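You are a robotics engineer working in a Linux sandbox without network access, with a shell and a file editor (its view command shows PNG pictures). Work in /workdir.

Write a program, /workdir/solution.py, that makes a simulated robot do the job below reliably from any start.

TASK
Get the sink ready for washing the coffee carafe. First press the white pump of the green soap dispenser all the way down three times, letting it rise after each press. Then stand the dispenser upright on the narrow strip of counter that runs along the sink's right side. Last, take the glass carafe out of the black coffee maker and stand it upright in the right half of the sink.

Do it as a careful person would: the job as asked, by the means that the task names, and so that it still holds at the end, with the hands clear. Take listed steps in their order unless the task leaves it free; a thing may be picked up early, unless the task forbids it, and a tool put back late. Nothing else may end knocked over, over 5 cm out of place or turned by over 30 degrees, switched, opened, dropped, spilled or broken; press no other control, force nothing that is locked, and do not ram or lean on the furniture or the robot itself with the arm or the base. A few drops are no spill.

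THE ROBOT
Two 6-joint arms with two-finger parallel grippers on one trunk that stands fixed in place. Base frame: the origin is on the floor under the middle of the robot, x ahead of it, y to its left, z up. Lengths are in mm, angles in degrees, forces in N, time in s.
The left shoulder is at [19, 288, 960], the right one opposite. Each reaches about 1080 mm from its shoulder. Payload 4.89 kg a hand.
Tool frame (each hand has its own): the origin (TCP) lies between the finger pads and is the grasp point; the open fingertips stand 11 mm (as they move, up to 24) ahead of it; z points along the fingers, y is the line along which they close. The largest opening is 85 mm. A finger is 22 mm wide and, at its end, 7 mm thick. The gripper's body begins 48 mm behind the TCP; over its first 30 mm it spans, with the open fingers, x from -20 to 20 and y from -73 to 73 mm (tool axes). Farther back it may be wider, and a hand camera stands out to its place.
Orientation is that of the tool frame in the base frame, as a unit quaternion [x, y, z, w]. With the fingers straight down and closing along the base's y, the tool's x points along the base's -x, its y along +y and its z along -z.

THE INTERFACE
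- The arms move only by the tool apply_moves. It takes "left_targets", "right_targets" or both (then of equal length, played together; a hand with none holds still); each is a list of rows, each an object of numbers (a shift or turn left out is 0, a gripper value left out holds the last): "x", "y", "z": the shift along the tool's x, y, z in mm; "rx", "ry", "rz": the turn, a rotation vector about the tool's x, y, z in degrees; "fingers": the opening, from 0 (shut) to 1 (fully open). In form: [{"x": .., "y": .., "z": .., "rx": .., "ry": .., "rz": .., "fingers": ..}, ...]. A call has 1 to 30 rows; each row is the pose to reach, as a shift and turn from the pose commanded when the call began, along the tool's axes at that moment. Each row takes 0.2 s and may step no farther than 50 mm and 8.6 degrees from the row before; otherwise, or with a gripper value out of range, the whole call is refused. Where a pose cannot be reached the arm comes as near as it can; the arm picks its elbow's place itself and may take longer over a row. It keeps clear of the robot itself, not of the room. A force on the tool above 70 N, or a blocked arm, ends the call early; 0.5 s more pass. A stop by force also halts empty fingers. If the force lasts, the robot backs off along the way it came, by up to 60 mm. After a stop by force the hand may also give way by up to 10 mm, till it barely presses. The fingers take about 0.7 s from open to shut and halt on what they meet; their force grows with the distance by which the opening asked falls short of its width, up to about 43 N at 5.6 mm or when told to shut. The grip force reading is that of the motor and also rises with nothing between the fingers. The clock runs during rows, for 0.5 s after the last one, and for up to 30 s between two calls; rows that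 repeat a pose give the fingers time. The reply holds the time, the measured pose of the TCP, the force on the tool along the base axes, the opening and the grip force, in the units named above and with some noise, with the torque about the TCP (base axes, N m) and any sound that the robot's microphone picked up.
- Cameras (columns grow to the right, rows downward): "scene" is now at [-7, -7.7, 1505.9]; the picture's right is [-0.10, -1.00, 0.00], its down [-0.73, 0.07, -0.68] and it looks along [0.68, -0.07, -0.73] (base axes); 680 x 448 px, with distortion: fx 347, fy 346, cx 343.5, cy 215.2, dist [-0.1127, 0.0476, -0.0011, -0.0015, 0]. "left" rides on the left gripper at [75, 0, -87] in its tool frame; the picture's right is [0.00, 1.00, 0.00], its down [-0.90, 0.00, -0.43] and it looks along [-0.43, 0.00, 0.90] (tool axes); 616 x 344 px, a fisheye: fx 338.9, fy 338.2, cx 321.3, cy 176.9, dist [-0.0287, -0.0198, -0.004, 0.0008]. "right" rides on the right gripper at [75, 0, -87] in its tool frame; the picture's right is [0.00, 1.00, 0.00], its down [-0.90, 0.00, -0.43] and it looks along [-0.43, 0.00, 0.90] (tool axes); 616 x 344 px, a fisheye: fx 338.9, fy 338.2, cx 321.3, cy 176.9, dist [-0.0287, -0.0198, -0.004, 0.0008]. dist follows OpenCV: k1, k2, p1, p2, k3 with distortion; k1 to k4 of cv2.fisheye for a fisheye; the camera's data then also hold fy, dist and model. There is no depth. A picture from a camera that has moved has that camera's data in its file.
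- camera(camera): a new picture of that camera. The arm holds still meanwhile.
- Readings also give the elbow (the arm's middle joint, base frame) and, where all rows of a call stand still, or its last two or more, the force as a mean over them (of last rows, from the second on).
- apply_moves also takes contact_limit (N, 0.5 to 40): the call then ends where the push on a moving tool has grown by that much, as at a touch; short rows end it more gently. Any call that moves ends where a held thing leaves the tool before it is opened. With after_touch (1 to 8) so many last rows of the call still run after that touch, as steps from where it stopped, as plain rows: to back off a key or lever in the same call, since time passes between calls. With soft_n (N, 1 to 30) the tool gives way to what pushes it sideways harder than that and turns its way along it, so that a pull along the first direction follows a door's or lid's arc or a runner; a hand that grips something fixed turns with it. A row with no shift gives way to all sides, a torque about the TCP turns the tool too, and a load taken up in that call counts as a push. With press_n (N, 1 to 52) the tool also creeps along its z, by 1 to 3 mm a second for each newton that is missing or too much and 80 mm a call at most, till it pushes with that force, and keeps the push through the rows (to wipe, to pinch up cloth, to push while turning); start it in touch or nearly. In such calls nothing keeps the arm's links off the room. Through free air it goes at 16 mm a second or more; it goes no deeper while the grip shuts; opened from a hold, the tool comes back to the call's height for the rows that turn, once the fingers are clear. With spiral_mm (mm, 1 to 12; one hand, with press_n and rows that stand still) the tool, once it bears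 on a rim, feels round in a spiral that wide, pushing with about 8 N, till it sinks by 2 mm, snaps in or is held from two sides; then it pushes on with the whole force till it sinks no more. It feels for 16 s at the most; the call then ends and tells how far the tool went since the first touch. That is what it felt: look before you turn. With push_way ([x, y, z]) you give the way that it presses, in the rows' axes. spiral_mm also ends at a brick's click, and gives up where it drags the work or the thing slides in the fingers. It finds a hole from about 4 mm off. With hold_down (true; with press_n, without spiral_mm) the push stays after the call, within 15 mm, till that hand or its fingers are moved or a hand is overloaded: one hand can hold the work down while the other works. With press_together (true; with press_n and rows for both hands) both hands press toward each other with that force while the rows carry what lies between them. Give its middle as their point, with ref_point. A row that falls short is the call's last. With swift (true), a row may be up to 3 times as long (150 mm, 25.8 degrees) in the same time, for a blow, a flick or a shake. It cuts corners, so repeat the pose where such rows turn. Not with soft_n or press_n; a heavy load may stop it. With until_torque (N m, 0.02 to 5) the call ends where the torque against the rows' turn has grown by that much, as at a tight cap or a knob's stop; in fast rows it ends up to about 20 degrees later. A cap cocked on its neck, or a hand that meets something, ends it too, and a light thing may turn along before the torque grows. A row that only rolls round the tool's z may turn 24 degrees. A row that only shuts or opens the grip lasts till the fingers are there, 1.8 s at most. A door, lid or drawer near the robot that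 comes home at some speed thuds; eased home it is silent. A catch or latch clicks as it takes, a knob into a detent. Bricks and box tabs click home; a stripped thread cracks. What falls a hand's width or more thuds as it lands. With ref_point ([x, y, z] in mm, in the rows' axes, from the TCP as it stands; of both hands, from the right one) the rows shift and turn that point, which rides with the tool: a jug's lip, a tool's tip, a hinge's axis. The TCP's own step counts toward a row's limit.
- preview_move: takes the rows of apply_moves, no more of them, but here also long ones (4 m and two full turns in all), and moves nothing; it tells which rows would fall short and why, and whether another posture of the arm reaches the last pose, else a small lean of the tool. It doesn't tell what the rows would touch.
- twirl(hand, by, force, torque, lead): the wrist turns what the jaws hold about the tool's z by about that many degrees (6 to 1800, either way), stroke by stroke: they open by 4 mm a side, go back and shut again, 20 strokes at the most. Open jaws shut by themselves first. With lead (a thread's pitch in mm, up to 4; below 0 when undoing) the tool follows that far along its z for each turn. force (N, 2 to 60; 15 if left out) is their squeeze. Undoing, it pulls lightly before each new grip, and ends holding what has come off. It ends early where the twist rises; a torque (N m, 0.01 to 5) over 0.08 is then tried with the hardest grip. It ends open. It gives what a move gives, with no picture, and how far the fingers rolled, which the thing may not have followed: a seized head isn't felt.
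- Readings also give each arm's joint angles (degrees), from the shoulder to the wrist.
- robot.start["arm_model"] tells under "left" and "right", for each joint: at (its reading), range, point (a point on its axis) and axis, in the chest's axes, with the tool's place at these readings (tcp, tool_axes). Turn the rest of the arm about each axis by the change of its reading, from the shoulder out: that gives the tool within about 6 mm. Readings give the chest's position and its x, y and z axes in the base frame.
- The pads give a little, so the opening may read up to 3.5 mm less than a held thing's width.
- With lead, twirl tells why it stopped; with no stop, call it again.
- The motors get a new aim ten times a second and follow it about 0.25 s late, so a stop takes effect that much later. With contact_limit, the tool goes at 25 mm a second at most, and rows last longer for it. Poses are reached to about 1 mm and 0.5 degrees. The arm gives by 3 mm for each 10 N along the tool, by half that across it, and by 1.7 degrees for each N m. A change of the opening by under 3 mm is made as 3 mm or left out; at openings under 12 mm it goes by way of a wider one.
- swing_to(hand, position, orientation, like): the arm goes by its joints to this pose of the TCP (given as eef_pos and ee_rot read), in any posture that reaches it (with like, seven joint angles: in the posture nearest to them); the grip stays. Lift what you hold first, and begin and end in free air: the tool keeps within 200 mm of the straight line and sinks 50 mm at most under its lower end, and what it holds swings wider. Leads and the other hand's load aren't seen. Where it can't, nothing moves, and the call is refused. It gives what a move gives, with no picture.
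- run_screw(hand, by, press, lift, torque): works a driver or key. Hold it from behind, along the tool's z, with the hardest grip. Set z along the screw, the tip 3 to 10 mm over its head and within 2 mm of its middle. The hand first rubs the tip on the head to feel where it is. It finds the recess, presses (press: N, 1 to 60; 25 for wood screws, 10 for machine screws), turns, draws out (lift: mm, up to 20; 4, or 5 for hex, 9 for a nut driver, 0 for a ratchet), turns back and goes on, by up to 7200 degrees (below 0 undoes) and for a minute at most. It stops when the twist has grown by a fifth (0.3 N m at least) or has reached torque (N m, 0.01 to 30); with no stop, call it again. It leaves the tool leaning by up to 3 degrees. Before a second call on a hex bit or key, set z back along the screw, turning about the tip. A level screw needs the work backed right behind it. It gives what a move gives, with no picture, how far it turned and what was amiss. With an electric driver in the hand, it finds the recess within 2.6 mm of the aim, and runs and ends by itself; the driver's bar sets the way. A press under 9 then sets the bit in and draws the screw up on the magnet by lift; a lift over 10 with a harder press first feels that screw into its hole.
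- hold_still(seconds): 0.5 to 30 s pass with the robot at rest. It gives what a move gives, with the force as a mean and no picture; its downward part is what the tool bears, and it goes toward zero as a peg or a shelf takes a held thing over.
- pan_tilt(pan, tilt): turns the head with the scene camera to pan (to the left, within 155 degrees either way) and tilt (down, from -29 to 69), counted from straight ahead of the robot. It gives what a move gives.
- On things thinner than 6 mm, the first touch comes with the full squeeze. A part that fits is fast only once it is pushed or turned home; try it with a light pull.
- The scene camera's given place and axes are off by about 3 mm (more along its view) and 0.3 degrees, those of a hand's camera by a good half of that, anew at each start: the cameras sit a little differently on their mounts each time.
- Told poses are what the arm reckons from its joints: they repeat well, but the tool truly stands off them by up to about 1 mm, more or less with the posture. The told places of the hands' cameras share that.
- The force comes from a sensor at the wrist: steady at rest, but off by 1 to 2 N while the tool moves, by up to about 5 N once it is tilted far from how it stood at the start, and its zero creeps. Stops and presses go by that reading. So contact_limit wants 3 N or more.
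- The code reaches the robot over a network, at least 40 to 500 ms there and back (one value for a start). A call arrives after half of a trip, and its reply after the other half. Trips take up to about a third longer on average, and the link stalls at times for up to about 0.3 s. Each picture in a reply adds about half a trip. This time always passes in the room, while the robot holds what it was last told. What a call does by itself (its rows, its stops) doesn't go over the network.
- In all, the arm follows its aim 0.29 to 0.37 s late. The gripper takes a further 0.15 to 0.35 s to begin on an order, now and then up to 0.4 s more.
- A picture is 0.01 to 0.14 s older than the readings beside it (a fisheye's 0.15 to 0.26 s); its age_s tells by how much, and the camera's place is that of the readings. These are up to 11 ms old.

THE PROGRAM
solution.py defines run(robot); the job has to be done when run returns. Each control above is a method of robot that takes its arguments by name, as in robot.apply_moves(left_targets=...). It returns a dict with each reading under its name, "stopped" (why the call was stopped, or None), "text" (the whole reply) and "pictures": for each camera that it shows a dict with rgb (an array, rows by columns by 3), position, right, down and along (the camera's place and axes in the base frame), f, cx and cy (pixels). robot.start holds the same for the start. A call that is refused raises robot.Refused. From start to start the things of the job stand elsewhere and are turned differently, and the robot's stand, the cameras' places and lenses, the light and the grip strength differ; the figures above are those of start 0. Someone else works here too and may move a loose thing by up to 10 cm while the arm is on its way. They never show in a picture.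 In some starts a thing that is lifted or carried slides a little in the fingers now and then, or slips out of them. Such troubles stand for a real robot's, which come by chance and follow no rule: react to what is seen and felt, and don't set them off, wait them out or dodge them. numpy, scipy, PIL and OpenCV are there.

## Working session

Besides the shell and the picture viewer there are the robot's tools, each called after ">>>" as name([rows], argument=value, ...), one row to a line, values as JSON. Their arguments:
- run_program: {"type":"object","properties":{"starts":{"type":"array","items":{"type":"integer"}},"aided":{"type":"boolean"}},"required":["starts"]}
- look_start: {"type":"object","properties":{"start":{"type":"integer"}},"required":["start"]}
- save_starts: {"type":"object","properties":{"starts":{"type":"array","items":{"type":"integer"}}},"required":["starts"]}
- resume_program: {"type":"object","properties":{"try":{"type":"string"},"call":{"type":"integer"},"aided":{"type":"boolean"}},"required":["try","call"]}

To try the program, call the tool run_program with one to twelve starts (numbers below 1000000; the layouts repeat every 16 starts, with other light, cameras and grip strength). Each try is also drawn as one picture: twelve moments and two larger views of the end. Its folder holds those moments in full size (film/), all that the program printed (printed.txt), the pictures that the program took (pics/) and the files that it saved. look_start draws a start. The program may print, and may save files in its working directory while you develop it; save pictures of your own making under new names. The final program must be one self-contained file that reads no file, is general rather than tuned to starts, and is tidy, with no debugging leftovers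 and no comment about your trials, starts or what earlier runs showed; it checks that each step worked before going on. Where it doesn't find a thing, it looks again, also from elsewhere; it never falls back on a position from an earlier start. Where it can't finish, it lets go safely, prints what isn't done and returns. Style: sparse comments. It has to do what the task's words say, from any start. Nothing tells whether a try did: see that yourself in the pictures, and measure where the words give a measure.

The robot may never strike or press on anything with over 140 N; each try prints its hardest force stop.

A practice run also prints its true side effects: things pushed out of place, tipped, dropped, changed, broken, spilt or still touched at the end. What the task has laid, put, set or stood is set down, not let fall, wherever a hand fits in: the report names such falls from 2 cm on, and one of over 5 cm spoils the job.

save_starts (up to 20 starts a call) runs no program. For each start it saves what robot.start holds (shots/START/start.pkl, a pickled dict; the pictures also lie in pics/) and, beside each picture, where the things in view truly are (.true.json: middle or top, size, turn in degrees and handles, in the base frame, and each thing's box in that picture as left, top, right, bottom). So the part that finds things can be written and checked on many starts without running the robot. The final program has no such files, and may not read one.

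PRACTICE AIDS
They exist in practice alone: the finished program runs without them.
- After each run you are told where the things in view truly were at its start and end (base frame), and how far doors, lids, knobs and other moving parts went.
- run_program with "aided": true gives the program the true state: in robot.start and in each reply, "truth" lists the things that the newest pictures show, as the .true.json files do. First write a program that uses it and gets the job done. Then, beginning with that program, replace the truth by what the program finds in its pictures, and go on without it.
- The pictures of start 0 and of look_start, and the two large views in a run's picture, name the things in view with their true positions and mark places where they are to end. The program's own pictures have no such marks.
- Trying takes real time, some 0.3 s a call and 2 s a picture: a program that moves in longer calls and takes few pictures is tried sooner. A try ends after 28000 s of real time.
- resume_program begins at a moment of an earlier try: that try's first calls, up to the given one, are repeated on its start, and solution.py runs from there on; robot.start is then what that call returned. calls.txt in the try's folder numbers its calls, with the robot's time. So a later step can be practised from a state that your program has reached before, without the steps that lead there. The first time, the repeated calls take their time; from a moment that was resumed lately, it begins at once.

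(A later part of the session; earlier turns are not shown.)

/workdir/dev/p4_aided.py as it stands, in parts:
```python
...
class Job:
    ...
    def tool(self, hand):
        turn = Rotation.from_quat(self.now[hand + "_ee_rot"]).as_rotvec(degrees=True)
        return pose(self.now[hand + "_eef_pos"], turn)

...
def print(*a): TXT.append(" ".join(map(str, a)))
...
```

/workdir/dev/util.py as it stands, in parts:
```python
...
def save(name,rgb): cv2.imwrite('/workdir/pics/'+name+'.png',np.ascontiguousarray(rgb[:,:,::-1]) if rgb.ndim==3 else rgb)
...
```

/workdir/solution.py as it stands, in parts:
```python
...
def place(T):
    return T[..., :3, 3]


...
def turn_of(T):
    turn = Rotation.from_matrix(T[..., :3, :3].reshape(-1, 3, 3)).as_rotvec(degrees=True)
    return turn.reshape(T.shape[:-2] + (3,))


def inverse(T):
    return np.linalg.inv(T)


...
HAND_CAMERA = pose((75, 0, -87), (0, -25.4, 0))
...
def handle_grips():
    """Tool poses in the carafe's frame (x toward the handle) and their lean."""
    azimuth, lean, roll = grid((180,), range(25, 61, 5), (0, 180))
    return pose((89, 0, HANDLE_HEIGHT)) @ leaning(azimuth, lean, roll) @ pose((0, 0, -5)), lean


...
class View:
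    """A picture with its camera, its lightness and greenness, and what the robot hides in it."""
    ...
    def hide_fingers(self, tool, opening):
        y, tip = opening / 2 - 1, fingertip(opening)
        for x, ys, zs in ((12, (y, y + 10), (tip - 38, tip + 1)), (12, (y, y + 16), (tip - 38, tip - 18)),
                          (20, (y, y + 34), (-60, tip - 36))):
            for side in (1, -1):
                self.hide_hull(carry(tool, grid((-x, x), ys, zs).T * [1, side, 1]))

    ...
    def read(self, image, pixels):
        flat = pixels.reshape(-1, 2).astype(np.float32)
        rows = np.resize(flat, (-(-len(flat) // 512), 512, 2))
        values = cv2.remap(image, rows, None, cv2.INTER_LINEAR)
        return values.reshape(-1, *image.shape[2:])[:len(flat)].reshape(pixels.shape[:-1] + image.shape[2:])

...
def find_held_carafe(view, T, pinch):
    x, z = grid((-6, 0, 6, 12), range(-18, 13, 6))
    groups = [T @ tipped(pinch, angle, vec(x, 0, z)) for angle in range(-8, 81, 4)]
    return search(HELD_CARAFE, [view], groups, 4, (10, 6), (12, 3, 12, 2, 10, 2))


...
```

```bash
cd /workdir/runs; for d in 036_start* 037_start*; do echo -n "$d: "; awk '{c=substr($4,1,1); if(c=="a")c="."; printf "%s", c}' $d/calls.txt; echo; done; cmp 037_start225/solution.py ../solution.py && echo same; cat 037_start225/pics/061_left.json | head -40
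```

```text
036_start216: .c.c.c.c......hc.c......hc.c......hc..c.c..c.h...h.h....c.c.c.c.....h....ch.h....c.c
036_start217: .c.c.c.c......hc.c......hc.c......hc..c.c..c.h...h.h....c.c.c.c.....h....ch....c.c
036_start218: ..c.c.c.c......hc.c......hc.c......hc..c.c..c.h...h.h....c.c.c.c.....h....c.h....c.c
036_start219: .c.c.c.c........hc.c........hc.c........hc..c.c..c..h...h.h....c.c.c.c.....h....ch.h....c.c
036_start220: .c.c.c.c.......hc.c.......hc.c.......hc..c.c..c..h...h.h.h....c.c.c.c.....h....ch.h....c.c
036_start221: .c.c.c.c.......hc.c.......hc.c.......hc..c.c..c.h...h.h.h....c.c.c.c.....h....ch....c.c
036_start222: .c.c.c.c.......hc.c.......hc.c.......hc..c.c..c.h...h.h....c.c.c.c.....h....ch.h....c.c
036_start223: ..c.c.c.c.......hc.c.......hc.c.......hc..c.c..c.h...h.h.h....c.c.c.c.....h....c.h.h.h....c.c
037_start224: .c.c.c.c........hc.c........hc.c.......hc..c.c..c.h...h....c.c.c.c.....h...c..c.h....c.c
037_start225: .c.c.c.c........hc.c.......hc.c.......hc..c.c..c..h...h.h.h....c.c.c.c.....h....ch.h....c.c
037_start226: .c.c.c.c......hc.c......hc.c......hc..c.c..c.h...h.h....c.c.c.c.....h....c.h....c.c
037_start227: .c.c.c.c......hc.c......hc.c......hc..c.c..c.h...h.h....c.c.c.c.....h....ch.h....c.c
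037_start228: .c.c.c.c........hc.c.......hc.c.......hc..c.c..c..h...h.h....c.c.c.c.....h....ch.h....c.c
037_start229: .c.c.c.c......hc.c.....hc.c.....hc..c.c..c.h....h.h.h....c.c.c.c.....h....ch.h....c.c
037_start230: .c.c.c.c......hc.c......hc.c......hc..c.c..c.h...h.h.h....c.c.c.c.....h....c.h....c.c
037_start231: .c.c.c.c.......hc.c.......hc.c......hc..c.c..c.h....h.h.h....c.c.c.c.....h....c.c.h....c.c
same
{"position": [845.2, 22.3, 928.5], "right": [-0.5144, 0.8575, 0.0033], "down": [0.4879, 0.2896, 0.8234], "along": [0.7051, 0.4252, -0.5674], "f": 338.9, "cx": 321.3, "cy": 176.9, "fy": 338.2, "dist": [-0.0287, -0.0198, -0.004, 0.0008], "model": "fisheye", "age_s": 0.233}
```

```bash
cd /workdir/runs; python - <<'E'
import glob, os
from PIL import Image, ImageDraw
runs = sorted(glob.glob('036_start*')+glob.glob('037_start*'))
W,H=308,172
for tag,sel in (('a',runs[:8]),('b',runs[8:])):
    sheet=Image.new('RGB',(W*5,H*len(sel)))
    for i,d in enumerate(sel):
        pics=sorted(glob.glob(d+'/pics/*_left.png'))
        n=len(pics)
        # held dispenser, carafe before grip, held carafe at sink, last two looks
        calls=[l.split()[3] for l in open(d+'/calls.txt')]
        use=[pics[-7],pics[-4],pics[-3],pics[-2],pics[-1]]
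        for j,p in enumerate(use):
            im=Image.open(p).convert('RGB').resize((W,H))
            ImageDraw.Draw(im).text((3,3),d[-3:]+' '+os.path.basename(p)[:3],fill=(255,255,0))
            sheet.paste(im,(j*W,i*H))
    sheet.save('/workdir/dev/final_%s.png'%tag)
E
```

```text
(no output)
```

View /workdir/dev/final_a.png

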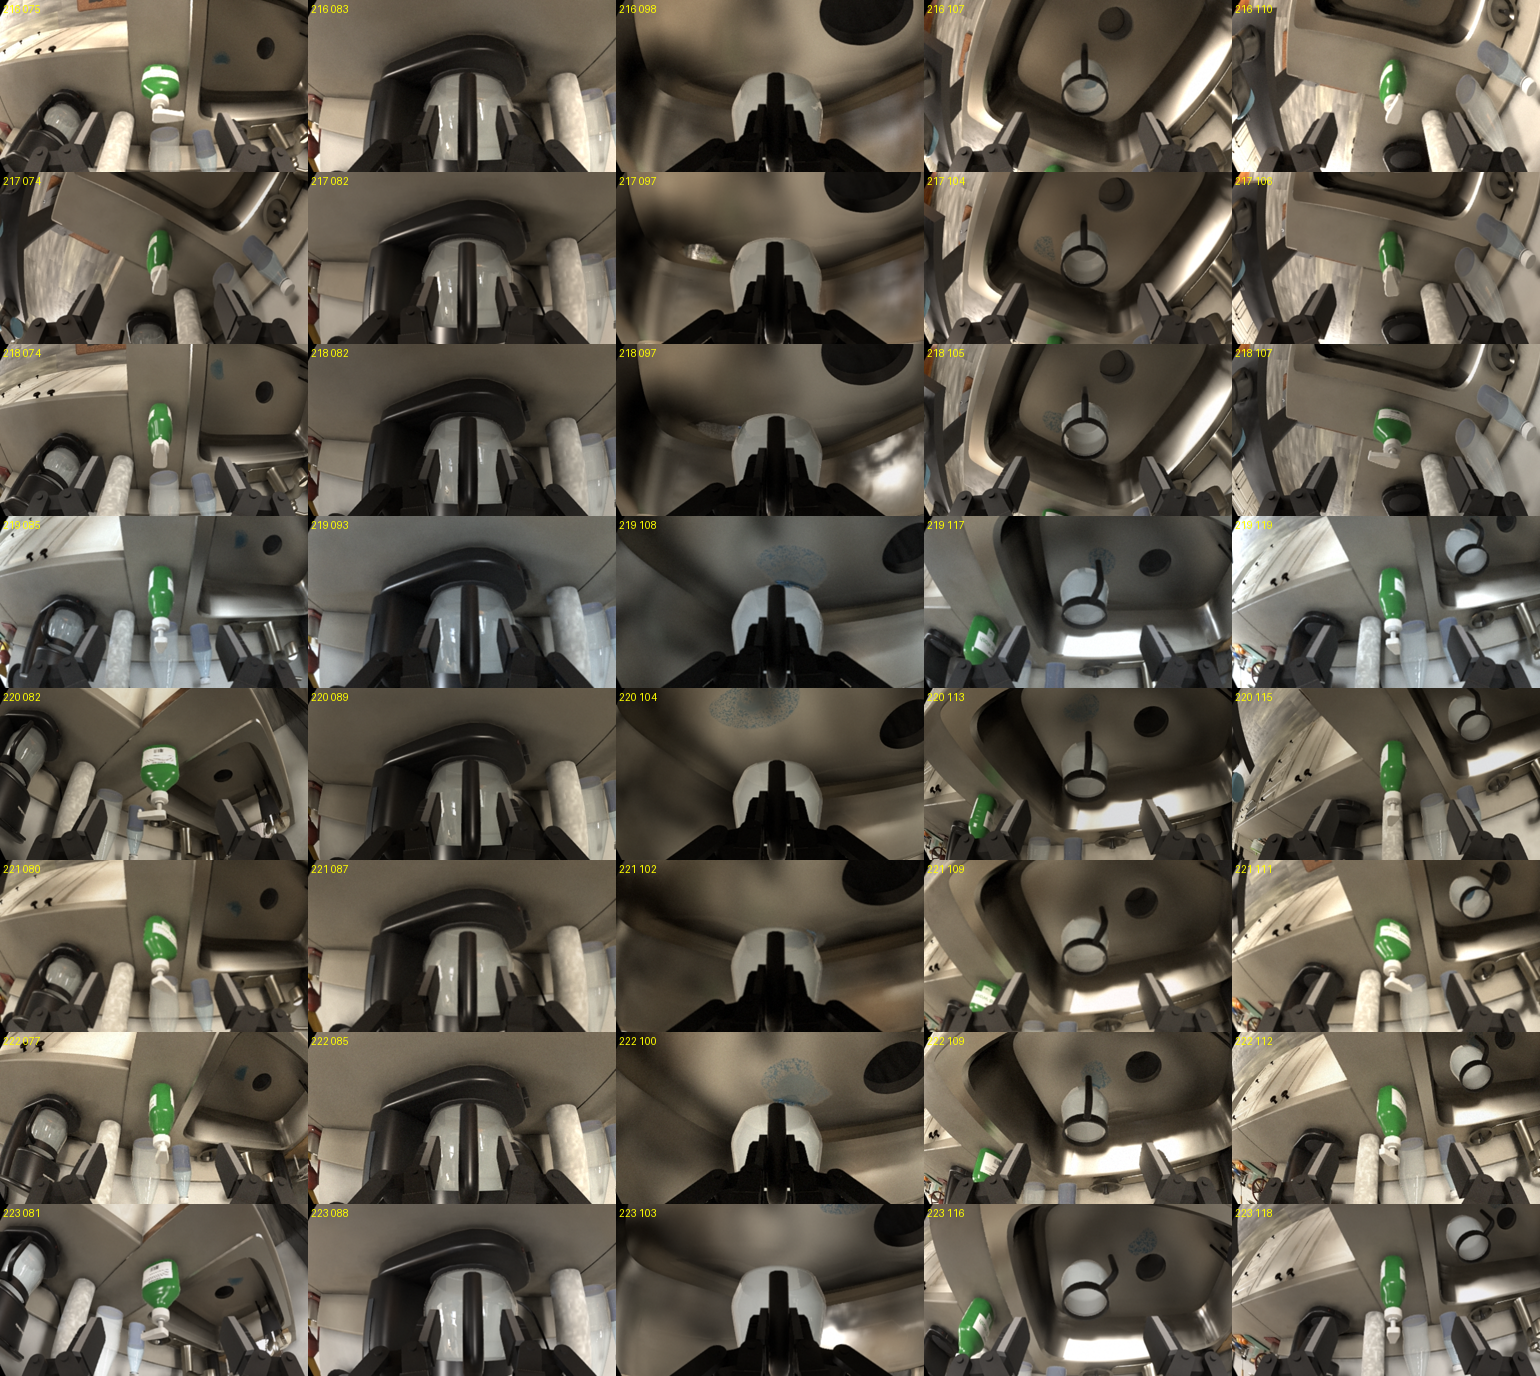

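View /workdir/dev/final_b.png

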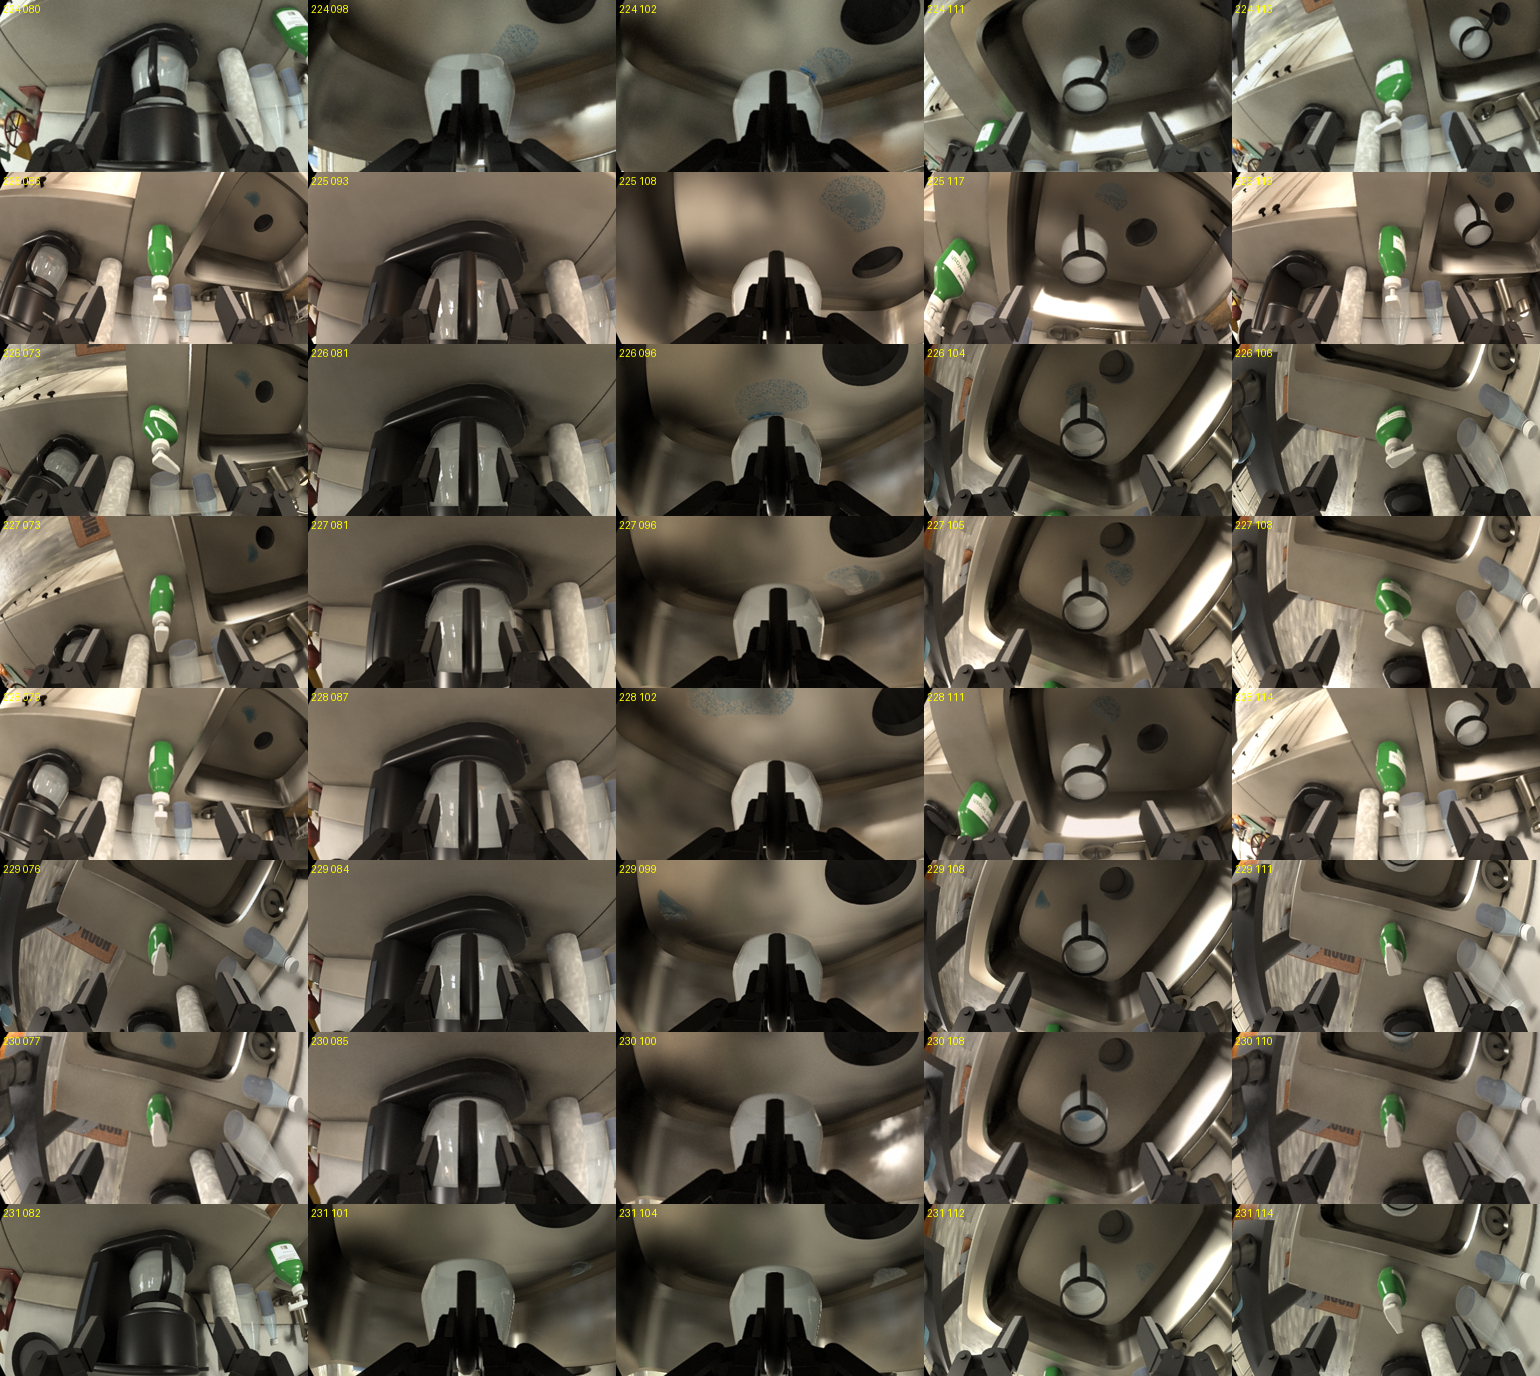

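>>> run_program(starts=[500,501,502,503,504,505,506,507,508,509,510,511], aided=false)

```text
start 500: the program ran to its end; ended at 201 s after 88 calls; force stops 0; side effects: none; picture: runs/038_start500/film.png
truly, at the start (base frame, mm): soap dispenser pump middle [925.0, 69.0, 918.0], slid to -0.0 (shut 0.0, open 13.0); soap dispenser middle [915.0, 67.0, 828.0], turned -168.0 degrees; sink counter top [739.0, -81.0, 910.0], turned -135.0 degrees; coffee carafe middle [681.0, -419.0, 997.0], turned 138.0 degrees; coffee maker lid middle [687.0, -466.0, 1161.0], turned to -0.0 degrees (shut 0.0, open 58.0); drip coffee maker middle [686.0, -464.0, 1032.0], turned 163.0 degrees; coffee maker switch middle [719.0, -356.0, 927.0], turned to -0.0 degrees (shut 0.0, open 14.0); paper towel roll middle [834.0, -332.0, 1057.0], turned -135.0 degrees; drip coffee maker cord middle [869.0, -398.0, 1055.0]; small skillet middle [597.0, -717.0, 1229.0], turned -135.0 degrees
truly, at the end (base frame, mm): soap dispenser pump middle [815.0, -161.0, 1068.0], slid to -0.0 (shut 0.0, open 13.0); soap dispenser middle [806.0, -155.0, 978.0], turned 146.0 degrees; sink counter top [739.0, -81.0, 910.0], turned -135.0 degrees; coffee carafe middle [964.0, -8.0, 815.0], turned 106.0 degrees; kitchen sink top [940.0, 35.0, 760.0], turned -135.0 degrees; paper towel roll middle [834.0, -332.0, 1057.0], turned -135.0 degrees; lid middle [953.0, -285.0, 1153.0], turned -120.0 degrees; coffee maker lid middle [687.0, -466.0, 1161.0], turned to -0.0 degrees (shut 0.0, open 58.0); lid middle [1036.0, -208.0, 1096.0], turned -125.0 degrees; soap refill bottle middle [953.0, -285.0, 1034.0], turned -120.0 degrees; drip coffee maker middle [686.0, -464.0, 1032.0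], turned 163.0 degrees; dish soap bottle middle [1036.0, -208.0, 1007.0], turned -125.0 degrees; coffee maker switch middle [719.0, -356.0, 927.0], turned to -0.0 degrees (shut 0.0, open 14.0); drip coffee maker cord middle [869.0, -398.0, 1055.0]; drip coffee maker plug middle [965.0, -354.0, 1255.0], turned -135.0 degrees; small skillet middle [597.0, -717.0, 1229.0], turned -135.0 degrees
truly, parts that move: soap dispenser pump slides from 0 (shut) to 13 (open) mm: -0 at the start, -0 to 13 on the way, -0 at the end; coffee maker lid turns from 0 (shut) to 58 (open) degrees: -0 at the start, -0 to -0 on the way, -0 at the end; coffee maker switch turns from 0 (shut) to 14 (open) degrees: -0 at the start, -0 to -0 on the way, -0 at the end; faucet lever turns from 0 (shut) to 28 (open) degrees: -0 at the start, -0 to -0 on the way, -0 at the end
Done.

start 501: the program ran to its end; ended at 219 s after 84 calls; force stops 0; side effects: none; picture: runs/038_start501/film.png
truly, at the start (base frame, mm): soap dispenser pump middle [556.0, 710.0, 918.0], slid to -0.0 (shut 0.0, open 13.0); soap dispenser middle [563.0, 704.0, 828.0], turned -39.0 degrees; sink counter top [630.0, 415.0, 910.0], turned -90.0 degrees; coffee carafe middle [827.0, 135.0, 997.0], turned -177.0 degrees; kitchen sink top [690.0, 639.0, 760.0], turned -90.0 degrees
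truly, at the end (base frame, mm): soap dispenser pump middle [725.0, 420.0, 1068.0], slid to -0.0 (shut 0.0, open 13.0); soap dispenser middle [731.0, 412.0, 978.0], turned -50.0 degrees; sink counter top [630.0, 415.0, 910.0], turned -90.0 degrees; coffee carafe middle [680.0, 657.0, 815.0], turned 120.0 degrees; kitchen sink top [690.0, 639.0, 760.0], turned -90.0 degrees; lid middle [925.0, 422.0, 1153.0], turned -75.0 degrees; lid middle [930.0, 535.0, 1096.0], turned -80.0 degrees; paper towel roll middle [875.0, 305.0, 1057.0], turned -90.0 degrees; drip coffee maker plug middle [982.0, 382.0, 1255.0], turned -90.0 degrees; outlet reset button middle [998.0, 412.0, 1243.0], slid to 3.0 (shut 0.0, open 3.0); soap refill bottle middle [925.0, 422.0, 1034.0], turned -75.0 degrees; dish soap bottle middle [930.0, 535.0, 1007.0], turned -80.0 degrees; drip coffee maker cord middle [946.0, 282.0, 1055.0]; coffee maker lid middle [865.0, 106.0, 1161.0], turned to -0.0 degrees (shut 0.0, open 58.0); coffee maker switch middle [811.0, 206.0, 927.0], turned to -0.0 degrees (shut 0.0, open 14.0); sink stopper middle [932.0, 650.0, 932.0], turned -90.0 degrees
truly, parts that move: soap dispenser pump slides from 0 (shut) to 13 (open) mm: -0 at the start, -0 to 13 on the way, -0 at the end; faucet lever turns from 0 (shut) to 28 (open) degrees: -0 at the start, -0 to -0 on the way, -0 at the end; coffee maker switch turns from 0 (shut) to 14 (open) degrees: -0 at the start, -0 to -0 on the way, -0 at the end; coffee maker lid turns from 0 (shut) to 58 (open) degrees: -0 at the start, -0 to -0 on the way, -0 at the end; outlet reset button slides from 0 (shut) to 3 (open) mm: 3 at the start, 3 to 3 on the way, 3 at the end
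Done.

start 502: the program ran to its end; ended at 148 s after 75 calls; force stops 0; side effects: hand soap tipped; hand soap was dropped, not set down; soap dispenser was let fall 18 cm into its place; picture: runs/038_start502/film.png
truly, at the start (base frame, mm): soap dispenser pump middle [637.0, 628.0, 918.0], slid to -0.0 (shut 0.0, open 13.0); soap dispenser middle [642.0, 620.0, 828.0], turned -58.0 degrees; sink counter top [530.0, 415.0, 910.0], turned -90.0 degrees; coffee carafe middle [727.0, 135.0, 997.0], turned -177.0 degrees; kitchen sink top [590.0, 639.0, 760.0], turned -90.0 degrees; coffee maker lid middle [765.0, 106.0, 1161.0], turned to -0.0 degrees (shut 0.0, open 58.0); drip coffee maker middle [763.0, 107.0, 1032.0], turned -152.0 degrees
truly, at the end (base frame, mm): soap dispenser pump middle [420.0, 613.0, 783.0], slid to -0.0 (shut 0.0, open 13.0); soap dispenser middle [510.0, 603.0, 784.0], turned -90.0 degrees; sink counter top [530.0, 415.0, 910.0], turned -90.0 degrees; coffee carafe middle [727.0, 135.0, 997.0], turned -177.0 degrees; paper towel roll middle [775.0, 305.0, 1057.0], turned -90.0 degrees; lid middle [825.0, 422.0, 1153.0], turned -75.0 degrees; coffee maker switch middle [711.0, 206.0, 927.0], turned to -0.0 degrees (shut 0.0, open 14.0); coffee maker lid middle [765.0, 106.0, 1161.0], turned to -0.0 degrees (shut 0.0, open 58.0); drip coffee maker cord middle [846.0, 282.0, 1055.0]; soap refill bottle middle [825.0, 422.0, 1034.0], turned -75.0 degrees; drip coffee maker middle [763.0, 107.0, 1032.0], turned -152.0 degrees; drip coffee maker plug middle [882.0, 382.0, 1255.0], turned -90.0 degrees; lid middle [830.0, 535.0, 1096.0], turned -80.0 degrees; outlet test button middle [896.0, 412.0,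 1267.0], slid to -0.0 (shut 0.0, open 3.0); dish soap bottle middle [830.0, 535.0, 1007.0], turned -80.0 degrees
truly, parts that move: soap dispenser pump slides from 0 (shut) to 13 (open) mm: -0 at the start, -0 to 13 on the way, -0 at the end; coffee maker lid turns from 0 (shut) to 58 (open) degrees: -0 at the start, -0 to -0 on the way, -0 at the end; faucet lever turns from 0 (shut) to 28 (open) degrees: -0 at the start, -0 to -0 on the way, -0 at the end; outlet test button slides from 0 (shut) to 3 (open) mm: -0 at the start, -0 to -0 on the way, -0 at the end; coffee maker switch turns from 0 (shut) to 14 (open) degrees: -0 at the start, -0 to -0 on the way, -0 at the end
Stopped: the dispenser wasn't found standing. Not done: stand the dispenser on the strip; stand the carafe in the sink; check that the dispenser still stands on the strip.

start 503: the program ran to its end; ended at 194 s after 89 calls; force stops 0; side effects: none; picture: runs/038_start503/film.png
truly, at the start (base frame, mm): soap dispenser pump middle [765.0, 744.0, 918.0], slid to -0.0 (shut 0.0, open 13.0); soap dispenser middle [757.0, 750.0, 828.0], turned 145.0 degrees; sink counter top [580.0, 465.0, 910.0], turned -90.0 degrees; coffee carafe middle [777.0, 185.0, 997.0], turned -177.0 degrees; kitchen sink top [640.0, 689.0, 760.0], turned -90.0 degrees; lid middle [875.0, 472.0, 1153.0], turned -75.0 degrees; lid middle [880.0, 585.0, 1096.0], turned -80.0 degrees; paper towel roll middle [825.0, 355.0, 1057.0], turned -90.0 degrees; soap refill bottle middle [875.0, 472.0, 1034.0], turned -75.0 degrees
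truly, at the end (base frame, mm): soap dispenser pump middle [683.0, 456.0, 1068.0], slid to -0.0 (shut 0.0, open 13.0); soap dispenser middle [676.0, 463.0, 978.0], turned 136.0 degrees; sink counter top [580.0, 465.0, 910.0], turned -90.0 degrees; coffee carafe middle [631.0, 706.0, 815.0], turned 120.0 degrees; kitchen sink top [640.0, 689.0, 760.0], turned -90.0 degrees; lid middle [875.0, 472.0, 1153.0], turned -75.0 degrees; lid middle [880.0, 585.0, 1096.0], turned -80.0 degrees; paper towel roll middle [825.0, 355.0, 1057.0], turned -90.0 degrees; drip coffee maker plug middle [932.0, 432.0, 1255.0], turned -90.0 degrees; outlet test button middle [946.0, 462.0, 1267.0], slid to -0.0 (shut 0.0, open 3.0); soap refill bottle middle [875.0, 472.0, 1034.0], turned -75.0 degrees; dish soap bottle middle [880.0, 585.0, 1007.0], turned -80.0 degrees; drip coffee maker cord middle [896.0, 332.0, 1055.0]; coffee maker lid middle [815.0, 156.0, 1161.0], turned to -0.0 degrees (shut 0.0, open 58.0); coffee maker switch middle [761.0, 256.0, 927.0], turned to -0.0 degrees (shut 0.0, open 14.0); sink stopper middle [882.0, 700.0, 932.0], turned -90.0 degrees
truly, parts that move: soap dispenser pump slides from 0 (shut) to 13 (open) mm: -0 at the start, -0 to 13 on the way, -0 at the end; faucet lever turns from 0 (shut) to 28 (open) degrees: -0 at the start, -0 to -0 on the way, -0 at the end; coffee maker switch turns from 0 (shut) to 14 (open) degrees: -0 at the start, -0 to -0 on the way, -0 at the end; outlet test button slides from 0 (shut) to 3 (open) mm: -0 at the start, -0 to -0 on the way, -0 at the end; coffee maker lid turns from 0 (shut) to 58 (open) degrees: -0 at the start, -0 to -0 on the way, -0 at the end
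Done.

start 504: the program ran to its end; ended at 214 s after 85 calls; force stops 0; side effects: none; picture: runs/038_start504/film.png
truly, at the start (base frame, mm): soap dispenser pump middle [683.0, 675.0, 918.0], slid to -0.0 (shut 0.0, open 13.0); soap dispenser middle [684.0, 665.0, 828.0], turned -86.0 degrees; sink counter top [530.0, 465.0, 910.0], turned -90.0 degrees; coffee carafe middle [727.0, 185.0, 997.0], turned -177.0 degrees; kitchen sink top [590.0, 689.0, 760.0], turned -90.0 degrees; coffee maker lid middle [765.0, 156.0, 1161.0], turned to -0.0 degrees (shut 0.0, open 58.0)
truly, at the end (base frame, mm): soap dispenser pump middle [630.0, 472.0, 1068.0], slid to -0.0 (shut 0.0, open 13.0); soap dispenser middle [630.0, 462.0, 978.0], turned -90.0 degrees; sink counter top [530.0, 465.0, 910.0], turned -90.0 degrees; coffee carafe middle [580.0, 705.0, 815.0], turned 122.0 degrees; kitchen sink top [590.0, 689.0, 760.0], turned -90.0 degrees; lid middle [825.0, 472.0, 1153.0], turned -75.0 degrees; lid middle [830.0, 585.0, 1096.0], turned -80.0 degrees; paper towel roll middle [775.0, 355.0, 1057.0], turned -90.0 degrees; soap refill bottle middle [825.0, 472.0, 1034.0], turned -75.0 degrees; drip coffee maker plug middle [882.0, 432.0, 1255.0], turned -90.0 degrees; dish soap bottle middle [830.0, 585.0, 1007.0], turned -80.0 degrees; outlet reset button middle [898.0, 462.0, 1243.0], slid to 3.0 (shut 0.0, open 3.0); outlet test button middle [896.0, 462.0, 1267.0], slid to -0.0 (shut 0.0, open 3.0); drip coffee maker cord middle [846.0, 332.0, 1055.0]; sink stopper middle [832.0, 700.0, 932.0], turned -90.0 degrees; coffee maker switch middle [711.0, 256.0, 927.0], turned to -0.0 degrees (shut 0.0, open 14.0)
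truly, parts that move: soap dispenser pump slides from 0 (shut) to 13 (open) mm: -0 at the start, -0 to 13 on the way, -0 at the end; coffee maker lid turns from 0 (shut) to 58 (open) degrees: -0 at the start, -0 to -0 on the way, -0 at the end; faucet lever turns from 0 (shut) to 28 (open) degrees: -0 at the start, -0 to -0 on the way, -0 at the end; coffee maker switch turns from 0 (shut) to 14 (open) degrees: -0 at the start, -0 to -0 on the way, -0 at the end; outlet reset button slides from 0 (shut) to 3 (open) mm: 3 at the start, 3 to 3 on the way, 3 at the end; outlet test button slides from 0 (shut) to 3 (open) mm: -0 at the start, -0 to -0 on the way, -0 at the end
Done.

start 505: the program ran to its end; ended at 195 s after 83 calls; force stops 0; side effects: none; picture: runs/038_start505/film.png
truly, at the start (base frame, mm): soap dispenser pump middle [582.0, 659.0, 918.0], slid to -0.0 (shut 0.0, open 13.0); soap dispenser middle [587.0, 651.0, 828.0], turned -56.0 degrees; sink counter top [580.0, 465.0, 910.0], turned -90.0 degrees; coffee carafe middle [777.0, 185.0, 997.0], turned -177.0 degrees; lid middle [875.0, 472.0, 1153.0], turned -75.0 degrees; coffee maker lid middle [815.0, 156.0, 1161.0], turned to -0.0 degrees (shut 0.0, open 58.0); lid middle [880.0, 585.0, 1096.0], turned -80.0 degrees; paper towel roll middle [825.0, 355.0, 1057.0], turned -90.0 degrees
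truly, at the end (base frame, mm): soap dispenser pump middle [676.0, 470.0, 1068.0], slid to -0.0 (shut 0.0, open 13.0); soap dispenser middle [681.0, 461.0, 978.0], turned -60.0 degrees; sink counter top [580.0, 465.0, 910.0], turned -90.0 degrees; coffee carafe middle [644.0, 707.0, 815.0], turned 129.0 degrees; kitchen sink top [640.0, 689.0, 760.0], turned -90.0 degrees; lid middle [875.0, 472.0, 1153.0], turned -75.0 degrees; lid middle [880.0, 585.0, 1096.0], turned -80.0 degrees; paper towel roll middle [825.0, 355.0, 1057.0], turned -90.0 degrees; soap refill bottle middle [875.0, 472.0, 1034.0], turned -75.0 degrees; drip coffee maker plug middle [932.0, 432.0, 1255.0], turned -90.0 degrees; dish soap bottle middle [880.0, 585.0, 1007.0], turned -80.0 degrees; outlet test button middle [946.0, 462.0, 1267.0], slid to -0.0 (shut 0.0, open 3.0); drip coffee maker cord middle [896.0, 332.0, 1055.0]; sink stopper middle [882.0, 700.0, 932.0], turned -90.0 degrees; coffee maker switch middle [761.0, 256.0, 927.0], turned to -0.0 degrees (shut 0.0, open 14.0); coffee maker lid middle [815.0, 156.0, 1161.0], turned to -0.0 degrees (shut 0.0, open 58.0)
truly, parts that move: soap dispenser pump slides from 0 (shut) to 13 (open) mm: -0 at the start, -0 to 13 on the way, -0 at the end; coffee maker lid turns from 0 (shut) to 58 (open) degrees: -0 at the start, -0 to -0 on the way, -0 at the end; faucet lever turns from 0 (shut) to 28 (open) degrees: -0 at the start, -0 to -0 on the way, -0 at the end; coffee maker switch turns from 0 (shut) to 14 (open) degrees: -0 at the start, -0 to -0 on the way, -0 at the end; outlet test button slides from 0 (shut) to 3 (open) mm: -0 at the start, -0 to -0 on the way, -0 at the end
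Done.

start 506: the program ran to its end; ended at 195 s after 86 calls; force stops 0; side effects: none; picture: runs/038_start506/film.png
truly, at the start (base frame, mm): soap dispenser pump middle [562.0, 679.0, 918.0], slid to -0.0 (shut 0.0, open 13.0); soap dispenser middle [572.0, 681.0, 828.0], turned 11.0 degrees; sink counter top [580.0, 465.0, 910.0], turned -90.0 degrees; coffee carafe middle [777.0, 185.0, 997.0], turned -177.0 degrees; kitchen sink top [640.0, 689.0, 760.0], turned -90.0 degrees; coffee maker lid middle [815.0, 156.0, 1161.0], turned to -0.0 degrees (shut 0.0, open 58.0); front right burner knob middle [-100.0, 944.0, 827.0], turned to -0.0 degrees (shut 0.0, open 160.0)
truly, at the end (base frame, mm): soap dispenser pump middle [670.0, 459.0, 1068.0], slid to -0.0 (shut 0.0, open 13.0); soap dispenser middle [679.0, 459.0, 978.0], turned 0.0 degrees; sink counter top [580.0, 465.0, 910.0], turned -90.0 degrees; coffee carafe middle [630.0, 705.0, 815.0], turned 120.0 degrees; kitchen sink top [640.0, 689.0, 760.0], turned -90.0 degrees; lid middle [875.0, 472.0, 1153.0], turned -75.0 degrees; lid middle [880.0, 585.0, 1096.0], turned -80.0 degrees; paper towel roll middle [825.0, 355.0, 1057.0], turned -90.0 degrees; soap refill bottle middle [875.0, 472.0, 1034.0], turned -75.0 degrees; drip coffee maker plug middle [932.0, 432.0, 1255.0], turned -90.0 degrees; outlet reset button middle [948.0, 462.0, 1243.0], slid to 3.0 (shut 0.0, open 3.0); dish soap bottle middle [880.0, 585.0, 1007.0], turned -80.0 degrees; outlet test button middle [946.0, 462.0, 1267.0], slid to -0.0 (shut 0.0, open 3.0); drip coffee maker cord middle [896.0, 332.0, 1055.0]; sink stopper middle [882.0, 700.0, 932.0], turned -90.0 degrees; coffee maker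 switch middle [761.0, 256.0, 927.0], turned to -0.0 degrees (shut 0.0, open 14.0)
truly, parts that move: soap dispenser pump slides from 0 (shut) to 13 (open) mm: -0 at the start, -0 to 13 on the way, -0 at the end; coffee maker lid turns from 0 (shut) to 58 (open) degrees: -0 at the start, -0 to -0 on the way, -0 at the end; front right burner knob turns from 0 (shut) to 160 (open) degrees: -0 at the start, -0 to -0 on the way, -0 at the end; coffee maker switch turns from 0 (shut) to 14 (open) degrees: -0 at the start, -0 to -0 on the way, -0 at the end; faucet lever turns from 0 (shut) to 28 (open) degrees: -0 at the start, -0 to -0 on the way, -0 at the end; outlet reset button slides from 0 (shut) to 3 (open) mm: 3 at the start, 3 to 3 on the way, 3 at the end; outlet test button slides from 0 (shut) to 3 (open) mm: -0 at the start, -0 to -0 on the way, -0 at the end
Done.

start 507: the program ran to its end; ended at 212 s after 88 calls; force stops 0; side effects: none; picture: runs/038_start507/film.png
truly, at the start (base frame, mm): soap dispenser pump middle [972.0, -27.0, 918.0], slid to -0.0 (shut 0.0, open 13.0); soap dispenser middle [964.0, -22.0, 828.0], turned 145.0 degrees; sink counter top [774.0, -117.0, 910.0], turned -135.0 degrees; coffee carafe middle [716.0, -454.0, 997.0], turned 138.0 degrees; kitchen sink top [975.0, -1.0, 760.0], turned -135.0 degrees; coffee maker lid middle [722.0, -501.0, 1161.0], turned to -0.0 degrees (shut 0.0, open 58.0); drip coffee maker middle [722.0, -499.0, 1032.0], turned 163.0 degrees; coffee maker switch middle [754.0, -392.0, 927.0], turned to -0.0 degrees (shut 0.0, open 14.0); paper towel roll middle [870.0, -368.0, 1057.0], turned -135.0 degrees
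truly, at the end (base frame, mm): soap dispenser pump middle [850.0, -196.0, 1068.0], slid to -0.0 (shut 0.0, open 13.0); soap dispenser middle [843.0, -189.0, 978.0], turned 137.0 degrees; sink counter top [774.0, -117.0, 910.0], turned -135.0 degrees; coffee carafe middle [996.0, -42.0, 815.0], turned 115.0 degrees; kitchen sink top [975.0, -1.0, 760.0], turned -135.0 degrees; paper towel roll middle [870.0, -368.0, 1057.0], turned -135.0 degrees; lid middle [988.0, -320.0, 1153.0], turned -120.0 degrees; lid middle [1071.0, -244.0, 1096.0], turned -125.0 degrees; soap refill bottle middle [988.0, -320.0, 1034.0], turned -120.0 degrees; dish soap bottle middle [1071.0, -244.0, 1007.0], turned -125.0 degrees; coffee maker switch middle [754.0, -392.0, 927.0], turned to -0.0 degrees (shut 0.0, open 14.0); drip coffee maker cord middle [904.0, -433.0, 1055.0]; drip coffee maker plug middle [1000.0, -389.0, 1255.0], turned -135.0 degrees; coffee maker lid middle [722.0, -501.0, 1161.0], turned to -0.0 degrees (shut 0.0, open 58.0)
truly, parts that move: soap dispenser pump slides from 0 (shut) to 13 (open) mm: -0 at the start, -0 to 13 on the way, -0 at the end; coffee maker lid turns from 0 (shut) to 58 (open) degrees: -0 at the start, -0 to -0 on the way, -0 at the end; coffee maker switch turns from 0 (shut) to 14 (open) degrees: -0 at the start, -0 to -0 on the way, -0 at the end; mug cabinet right door turns from 0 (shut) to 105 (open) degrees: 0 at the start, 0 to 0 on the way, 0 at the end; faucet lever turns from 0 (shut) to 28 (open) degrees: -0 at the start, -0 to -0 on the way, -0 at the end; outlet test button slides from 0 (shut) to 3 (open) mm: -0 at the start, -0 to -0 on the way, -0 at the end
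Done.

start 508: the program ran to its end; ended at 233 s after 86 calls; force stops 0; side effects: none; picture: runs/038_start508/film.png
truly, at the start (base frame, mm): soap dispenser pump middle [891.0, 62.0, 918.0], slid to -0.0 (shut 0.0, open 13.0); soap dispenser middle [895.0, 71.0, 828.0], turned 66.0 degrees; sink counter top [774.0, -117.0, 910.0], turned -135.0 degrees; coffee carafe middle [716.0, -454.0, 997.0], turned 138.0 degrees; coffee maker lid middle [722.0, -501.0, 1161.0], turned to -0.0 degrees (shut 0.0, open 58.0); coffee maker switch middle [754.0, -392.0, 927.0], turned to -0.0 degrees (shut 0.0, open 14.0); drip coffee maker middle [722.0, -499.0, 1032.0], turned 163.0 degrees; paper towel roll middle [870.0, -368.0, 1057.0], turned -135.0 degrees
truly, at the end (base frame, mm): soap dispenser pump middle [816.0, -172.0, 1068.0], slid to -0.0 (shut 0.0, open 13.0); soap dispenser middle [815.0, -162.0, 978.0], turned 95.0 degrees; sink counter top [774.0, -117.0, 910.0], turned -135.0 degrees; coffee carafe middle [995.0, -40.0, 815.0], turned 116.0 degrees; kitchen sink top [975.0, -1.0, 760.0], turned -135.0 degrees; lid middle [988.0, -320.0, 1153.0], turned -120.0 degrees; paper towel roll middle [870.0, -368.0, 1057.0], turned -135.0 degrees; lid middle [1071.0, -244.0, 1096.0], turned -125.0 degrees; soap refill bottle middle [988.0, -320.0, 1034.0], turned -120.0 degrees; dish soap bottle middle [1071.0, -244.0, 1007.0], turned -125.0 degrees; coffee maker switch middle [754.0, -392.0, 927.0], turned to -0.0 degrees (shut 0.0, open 14.0)
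truly, parts that move: soap dispenser pump slides from 0 (shut) to 13 (open) mm: -0 at the start, -0 to 13 on the way, -0 at the end; coffee maker lid turns from 0 (shut) to 58 (open) degrees: -0 at the start, -0 to -0 on the way, -0 at the end; coffee maker switch turns from 0 (shut) to 14 (open) degrees: -0 at the start, -0 to -0 on the way, -0 at the end; mug cabinet right door turns from 0 (shut) to 105 (open) degrees: 0 at the start, 0 to 0 on the way, 0 at the end; faucet lever turns from 0 (shut) to 28 (open) degrees: -0 at the start, -0 to -0 on the way, -0 at the end
Done.

start 509: the program ran to its end; ended at 220 s after 107 calls; force stops 0; side effects: none; picture: runs/038_start509/film.png
truly, at the start (base frame, mm): soap dispenser pump middle [967.0, 5.0, 918.0], slid to -0.0 (shut 0.0, open 13.0); soap dispenser middle [957.0, 4.0, 828.0], turned -176.0 degrees; sink counter top [704.0, -46.0, 910.0], turned -135.0 degrees; coffee carafe middle [645.0, -383.0, 997.0], turned 138.0 degrees; kitchen sink top [904.0, 70.0, 760.0], turned -135.0 degrees; coffee maker lid middle [651.0, -430.0, 1161.0], turned to -0.0 degrees (shut 0.0, open 58.0)
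truly, at the end (base frame, mm): soap dispenser pump middle [778.0, -124.0, 1068.0], slid to -0.0 (shut 0.0, open 13.0); soap dispenser middle [769.0, -119.0, 978.0], turned 148.0 degrees; sink counter top [704.0, -46.0, 910.0], turned -135.0 degrees; coffee carafe middle [929.0, 61.0, 815.0], turned 94.0 degrees; kitchen sink top [904.0, 70.0, 760.0], turned -135.0 degrees; lid middle [917.0, -250.0, 1153.0], turned -120.0 degrees; paper towel roll middle [799.0, -297.0, 1057.0], turned -135.0 degrees; lid middle [1001.0, -173.0, 1096.0], turned -125.0 degrees; coffee maker lid middle [651.0, -430.0, 1161.0], turned to -0.0 degrees (shut 0.0, open 58.0); soap refill bottle middle [917.0, -250.0, 1034.0], turned -120.0 degrees; dish soap bottle middle [1001.0, -173.0, 1007.0], turned -125.0 degrees; drip coffee maker plug middle [929.0, -318.0, 1255.0], turned -135.0 degrees; drip coffee maker cord middle [833.0, -363.0, 1055.0]; coffee maker switch middle [684.0, -321.0, 927.0], turned to -0.0 degrees (shut 0.0, open 14.0); drip coffee maker middle [651.0, -429.0, 1032.0], turned 163.0 degrees; outlet test button middle [960.0, -307.0, 1267.0], slid to -0.0 (shut 0.0, open 3.0)
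truly, parts that move: soap dispenser pump slides from 0 (shut) to 13 (open) mm: -0 at the start, -0 to 13 on the way, -0 at the end; coffee maker lid turns from 0 (shut) to 58 (open) degrees: -0 at the start, -0 to -0 on the way, -0 at the end; faucet lever turns from 0 (shut) to 28 (open) degrees: -0 at the start, -0 to -0 on the way, -0 at the end; coffee maker switch turns from 0 (shut) to 14 (open) degrees: -0 at the start, -0 to -0 on the way, -0 at the end; outlet test button slides from 0 (shut) to 3 (open) mm: -0 at the start, -0 to -0 on the way, -0 at the end
Done.

start 510: the program ran to its end; ended at 233 s after 90 calls; force stops 0; side effects: none; picture: runs/038_start510/film.png
truly, at the start (base frame, mm): soap dispenser pump middle [1013.0, 144.0, 918.0], slid to -0.0 (shut 0.0, open 13.0); soap dispenser middle [1022.0, 139.0, 828.0], turned -29.0 degrees; sink counter top [774.0, -46.0, 910.0], turned -135.0 degrees; coffee carafe middle [716.0, -383.0, 997.0], turned 138.0 degrees; kitchen sink top [975.0, 70.0, 760.0], turned -135.0 degrees; coffee maker lid middle [722.0, -430.0, 1161.0], turned to -0.0 degrees (shut 0.0, open 58.0); drip coffee maker middle [722.0, -429.0, 1032.0], turned 163.0 degrees; coffee maker switch middle [754.0, -321.0, 927.0], turned to -0.0 degrees (shut 0.0, open 14.0)
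truly, at the end (base frame, mm): soap dispenser pump middle [835.0, -116.0, 1068.0], slid to -0.0 (shut 0.0, open 13.0); soap dispenser middle [843.0, -121.0, 978.0], turned -34.0 degrees; sink counter top [774.0, -46.0, 910.0], turned -135.0 degrees; coffee carafe middle [995.0, 32.0, 815.0], turned 115.0 degrees; kitchen sink top [975.0, 70.0, 760.0], turned -135.0 degrees; paper towel roll middle [870.0, -297.0, 1057.0], turned -135.0 degrees; lid middle [988.0, -249.0, 1153.0], turned -120.0 degrees; lid middle [1071.0, -173.0, 1096.0], turned -125.0 degrees; soap refill bottle middle [988.0, -249.0, 1034.0], turned -120.0 degrees; coffee maker lid middle [722.0, -430.0, 1161.0], turned to -0.0 degrees (shut 0.0, open 58.0); dish soap bottle middle [1071.0, -173.0, 1007.0], turned -125.0 degrees; coffee maker switch middle [754.0, -321.0, 927.0], turned to -0.0 degrees (shut 0.0, open 14.0); drip coffee maker cord middle [904.0, -363.0, 1055.0]; drip coffee maker middle [722.0, -428.0, 1032.0], turned 163.0 degrees; small skillet middle [633.0, -682.0, 1229.0], turned -135.0 degrees; drip coffee maker plug middle [1000.0, -318.0, 1255.0], turned -135.0 degrees
truly, parts that move: soap dispenser pump slides from 0 (shut) to 13 (open) mm: -0 at the start, -0 to 13 on the way, -0 at the end; coffee maker lid turns from 0 (shut) to 58 (open) degrees: -0 at the start, -0 to -0 on the way, -0 at the end; coffee maker switch turns from 0 (shut) to 14 (open) degrees: -0 at the start, -0 to -0 on the way, -0 at the end; faucet lever turns from 0 (shut) to 28 (open) degrees: -0 at the start, -0 to -0 on the way, -0 at the end
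Done.

start 511: the program ran to its end; ended at 212 s after 90 calls; force stops 0; side effects: none; picture: runs/038_start511/film.png
truly, at the start (base frame, mm): soap dispenser pump middle [932.0, 83.0, 918.0], slid to -0.0 (shut 0.0, open 13.0); soap dispenser middle [931.0, 93.0, 828.0], turned 97.0 degrees; sink counter top [739.0, -152.0, 910.0], turned -135.0 degrees; coffee carafe middle [681.0, -489.0, 997.0], turned 138.0 degrees; kitchen sink top [940.0, -36.0, 760.0], turned -135.0 degrees; coffee maker lid middle [687.0, -536.0, 1161.0], turned to -0.0 degrees (shut 0.0, open 58.0); coffee maker switch middle [719.0, -427.0, 927.0], turned to -0.0 degrees (shut 0.0, open 14.0); paper towel roll middle [834.0, -403.0, 1057.0], turned -135.0 degrees; drip coffee maker middle [686.0, -535.0, 1032.0], turned 163.0 degrees; drip coffee maker cord middle [869.0, -469.0, 1055.0]
truly, at the end (base frame, mm): soap dispenser pump middle [783.0, -203.0, 1068.0], slid to -0.0 (shut 0.0, open 13.0); soap dispenser middle [779.0, -194.0, 978.0], turned 115.0 degrees; sink counter top [739.0, -152.0, 910.0], turned -135.0 degrees; coffee carafe middle [940.0, -41.0, 815.0], turned 94.0 degrees; kitchen sink top [940.0, -36.0, 760.0], turned -135.0 degrees; paper towel roll middle [834.0, -403.0, 1057.0], turned -135.0 degrees; lid middle [953.0, -355.0, 1153.0], turned -120.0 degrees; lid middle [1036.0, -279.0, 1096.0], turned -125.0 degrees; soap refill bottle middle [953.0, -355.0, 1034.0], turned -120.0 degrees; coffee maker switch middle [719.0, -427.0, 927.0], turned to -0.0 degrees (shut 0.0, open 14.0); dish soap bottle middle [1036.0, -279.0, 1007.0], turned -125.0 degrees; small skillet middle [597.0, -788.0, 1229.0], turned -135.0 degrees
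truly, parts that move: soap dispenser pump slides from 0 (shut) to 13 (open) mm: -0 at the start, -0 to 13 on the way, -0 at the end; coffee maker lid turns from 0 (shut) to 58 (open) degrees: -0 at the start, -0 to -0 on the way, -0 at the end; coffee maker switch turns from 0 (shut) to 14 (open) degrees: -0 at the start, -0 to -0 on the way, -0 at the end; mug cabinet right door turns from 0 (shut) to 105 (open) degrees: 0 at the start, 0 to 0 on the way, 0 at the end; faucet lever turns from 0 (shut) to 28 (open) degrees: -0 at the start, -0 to -0 on the way, -0 at the end
Done.
```

```bash
cd /workdir/dev; cat > tipcheck.py <<'E'
import sys, glob, json, os
import numpy as np
from PIL import Image
exec(open('/workdir/solution.py').read())
def load(p):
    d=json.load(open(p[:-4]+'.json')); d['rgb']=np.array(Image.open(p).convert('RGB')); return d
def tool_of(d):
    C=np.eye(4); r,dn,al=(np.array(d[k]) for k in('right','down','along'))
    C[:3,0],C[:3,1],C[:3,2],C[:3,3]=-dn,r,al,d['position']
    u,_,vt=np.linalg.svd(C[:3,:3]); C[:3,:3]=u@vt
    return C@inverse(HAND_CAMERA)
H,lean=handle_grips()
for run in sys.argv[1:]:
    out=[]
    for p in sorted(glob.glob(run+'/pics/*_left.png'))[-6:]:
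        d=load(p); tool=tool_of(d)
        if place(tool)[2]>900: continue
        ups=(tool@inverse(H))[:,2,2]; k=ups.argmax()
        if ups[k]<0.998: continue
        v=View(d); v.hide_fingers(tool,13)
        planned=tool@inverse(H[k])
        T,q=find_held_carafe(v,planned,place(H[k]))
        out.append('%s q %.2f tip %.0f'%(os.path.basename(p)[:3],q,-turn_of(inverse(planned)@T)[1]))
    print(os.path.basename(run),' | '.join(out))
E
python tipcheck.py ../runs/036_start* ../runs/037_start*
```

```text
036_start216 098 q 0.64 tip 4
036_start217 097 q 0.82 tip -0
036_start218 097 q 0.76 tip 2
036_start219 108 q 0.91 tip 0
036_start220 104 q 0.90 tip 3
036_start221 102 q 0.83 tip -1
036_start222 100 q 0.88 tip -0
036_start223 103 q 0.79 tip 8
037_start224 098 q 0.78 tip 18 | 102 q 0.82 tip 2
037_start225 108 q 0.95 tip 0
037_start226 096 q 0.78 tip 2
037_start227 096 q 0.76 tip 3
037_start228 102 q 0.85 tip 3
037_start229 099 q 0.61 tip -0
037_start230 100 q 0.74 tip 2
037_start231 101 q 0.72 tip 9 | 104 q 0.74 tip 3
```

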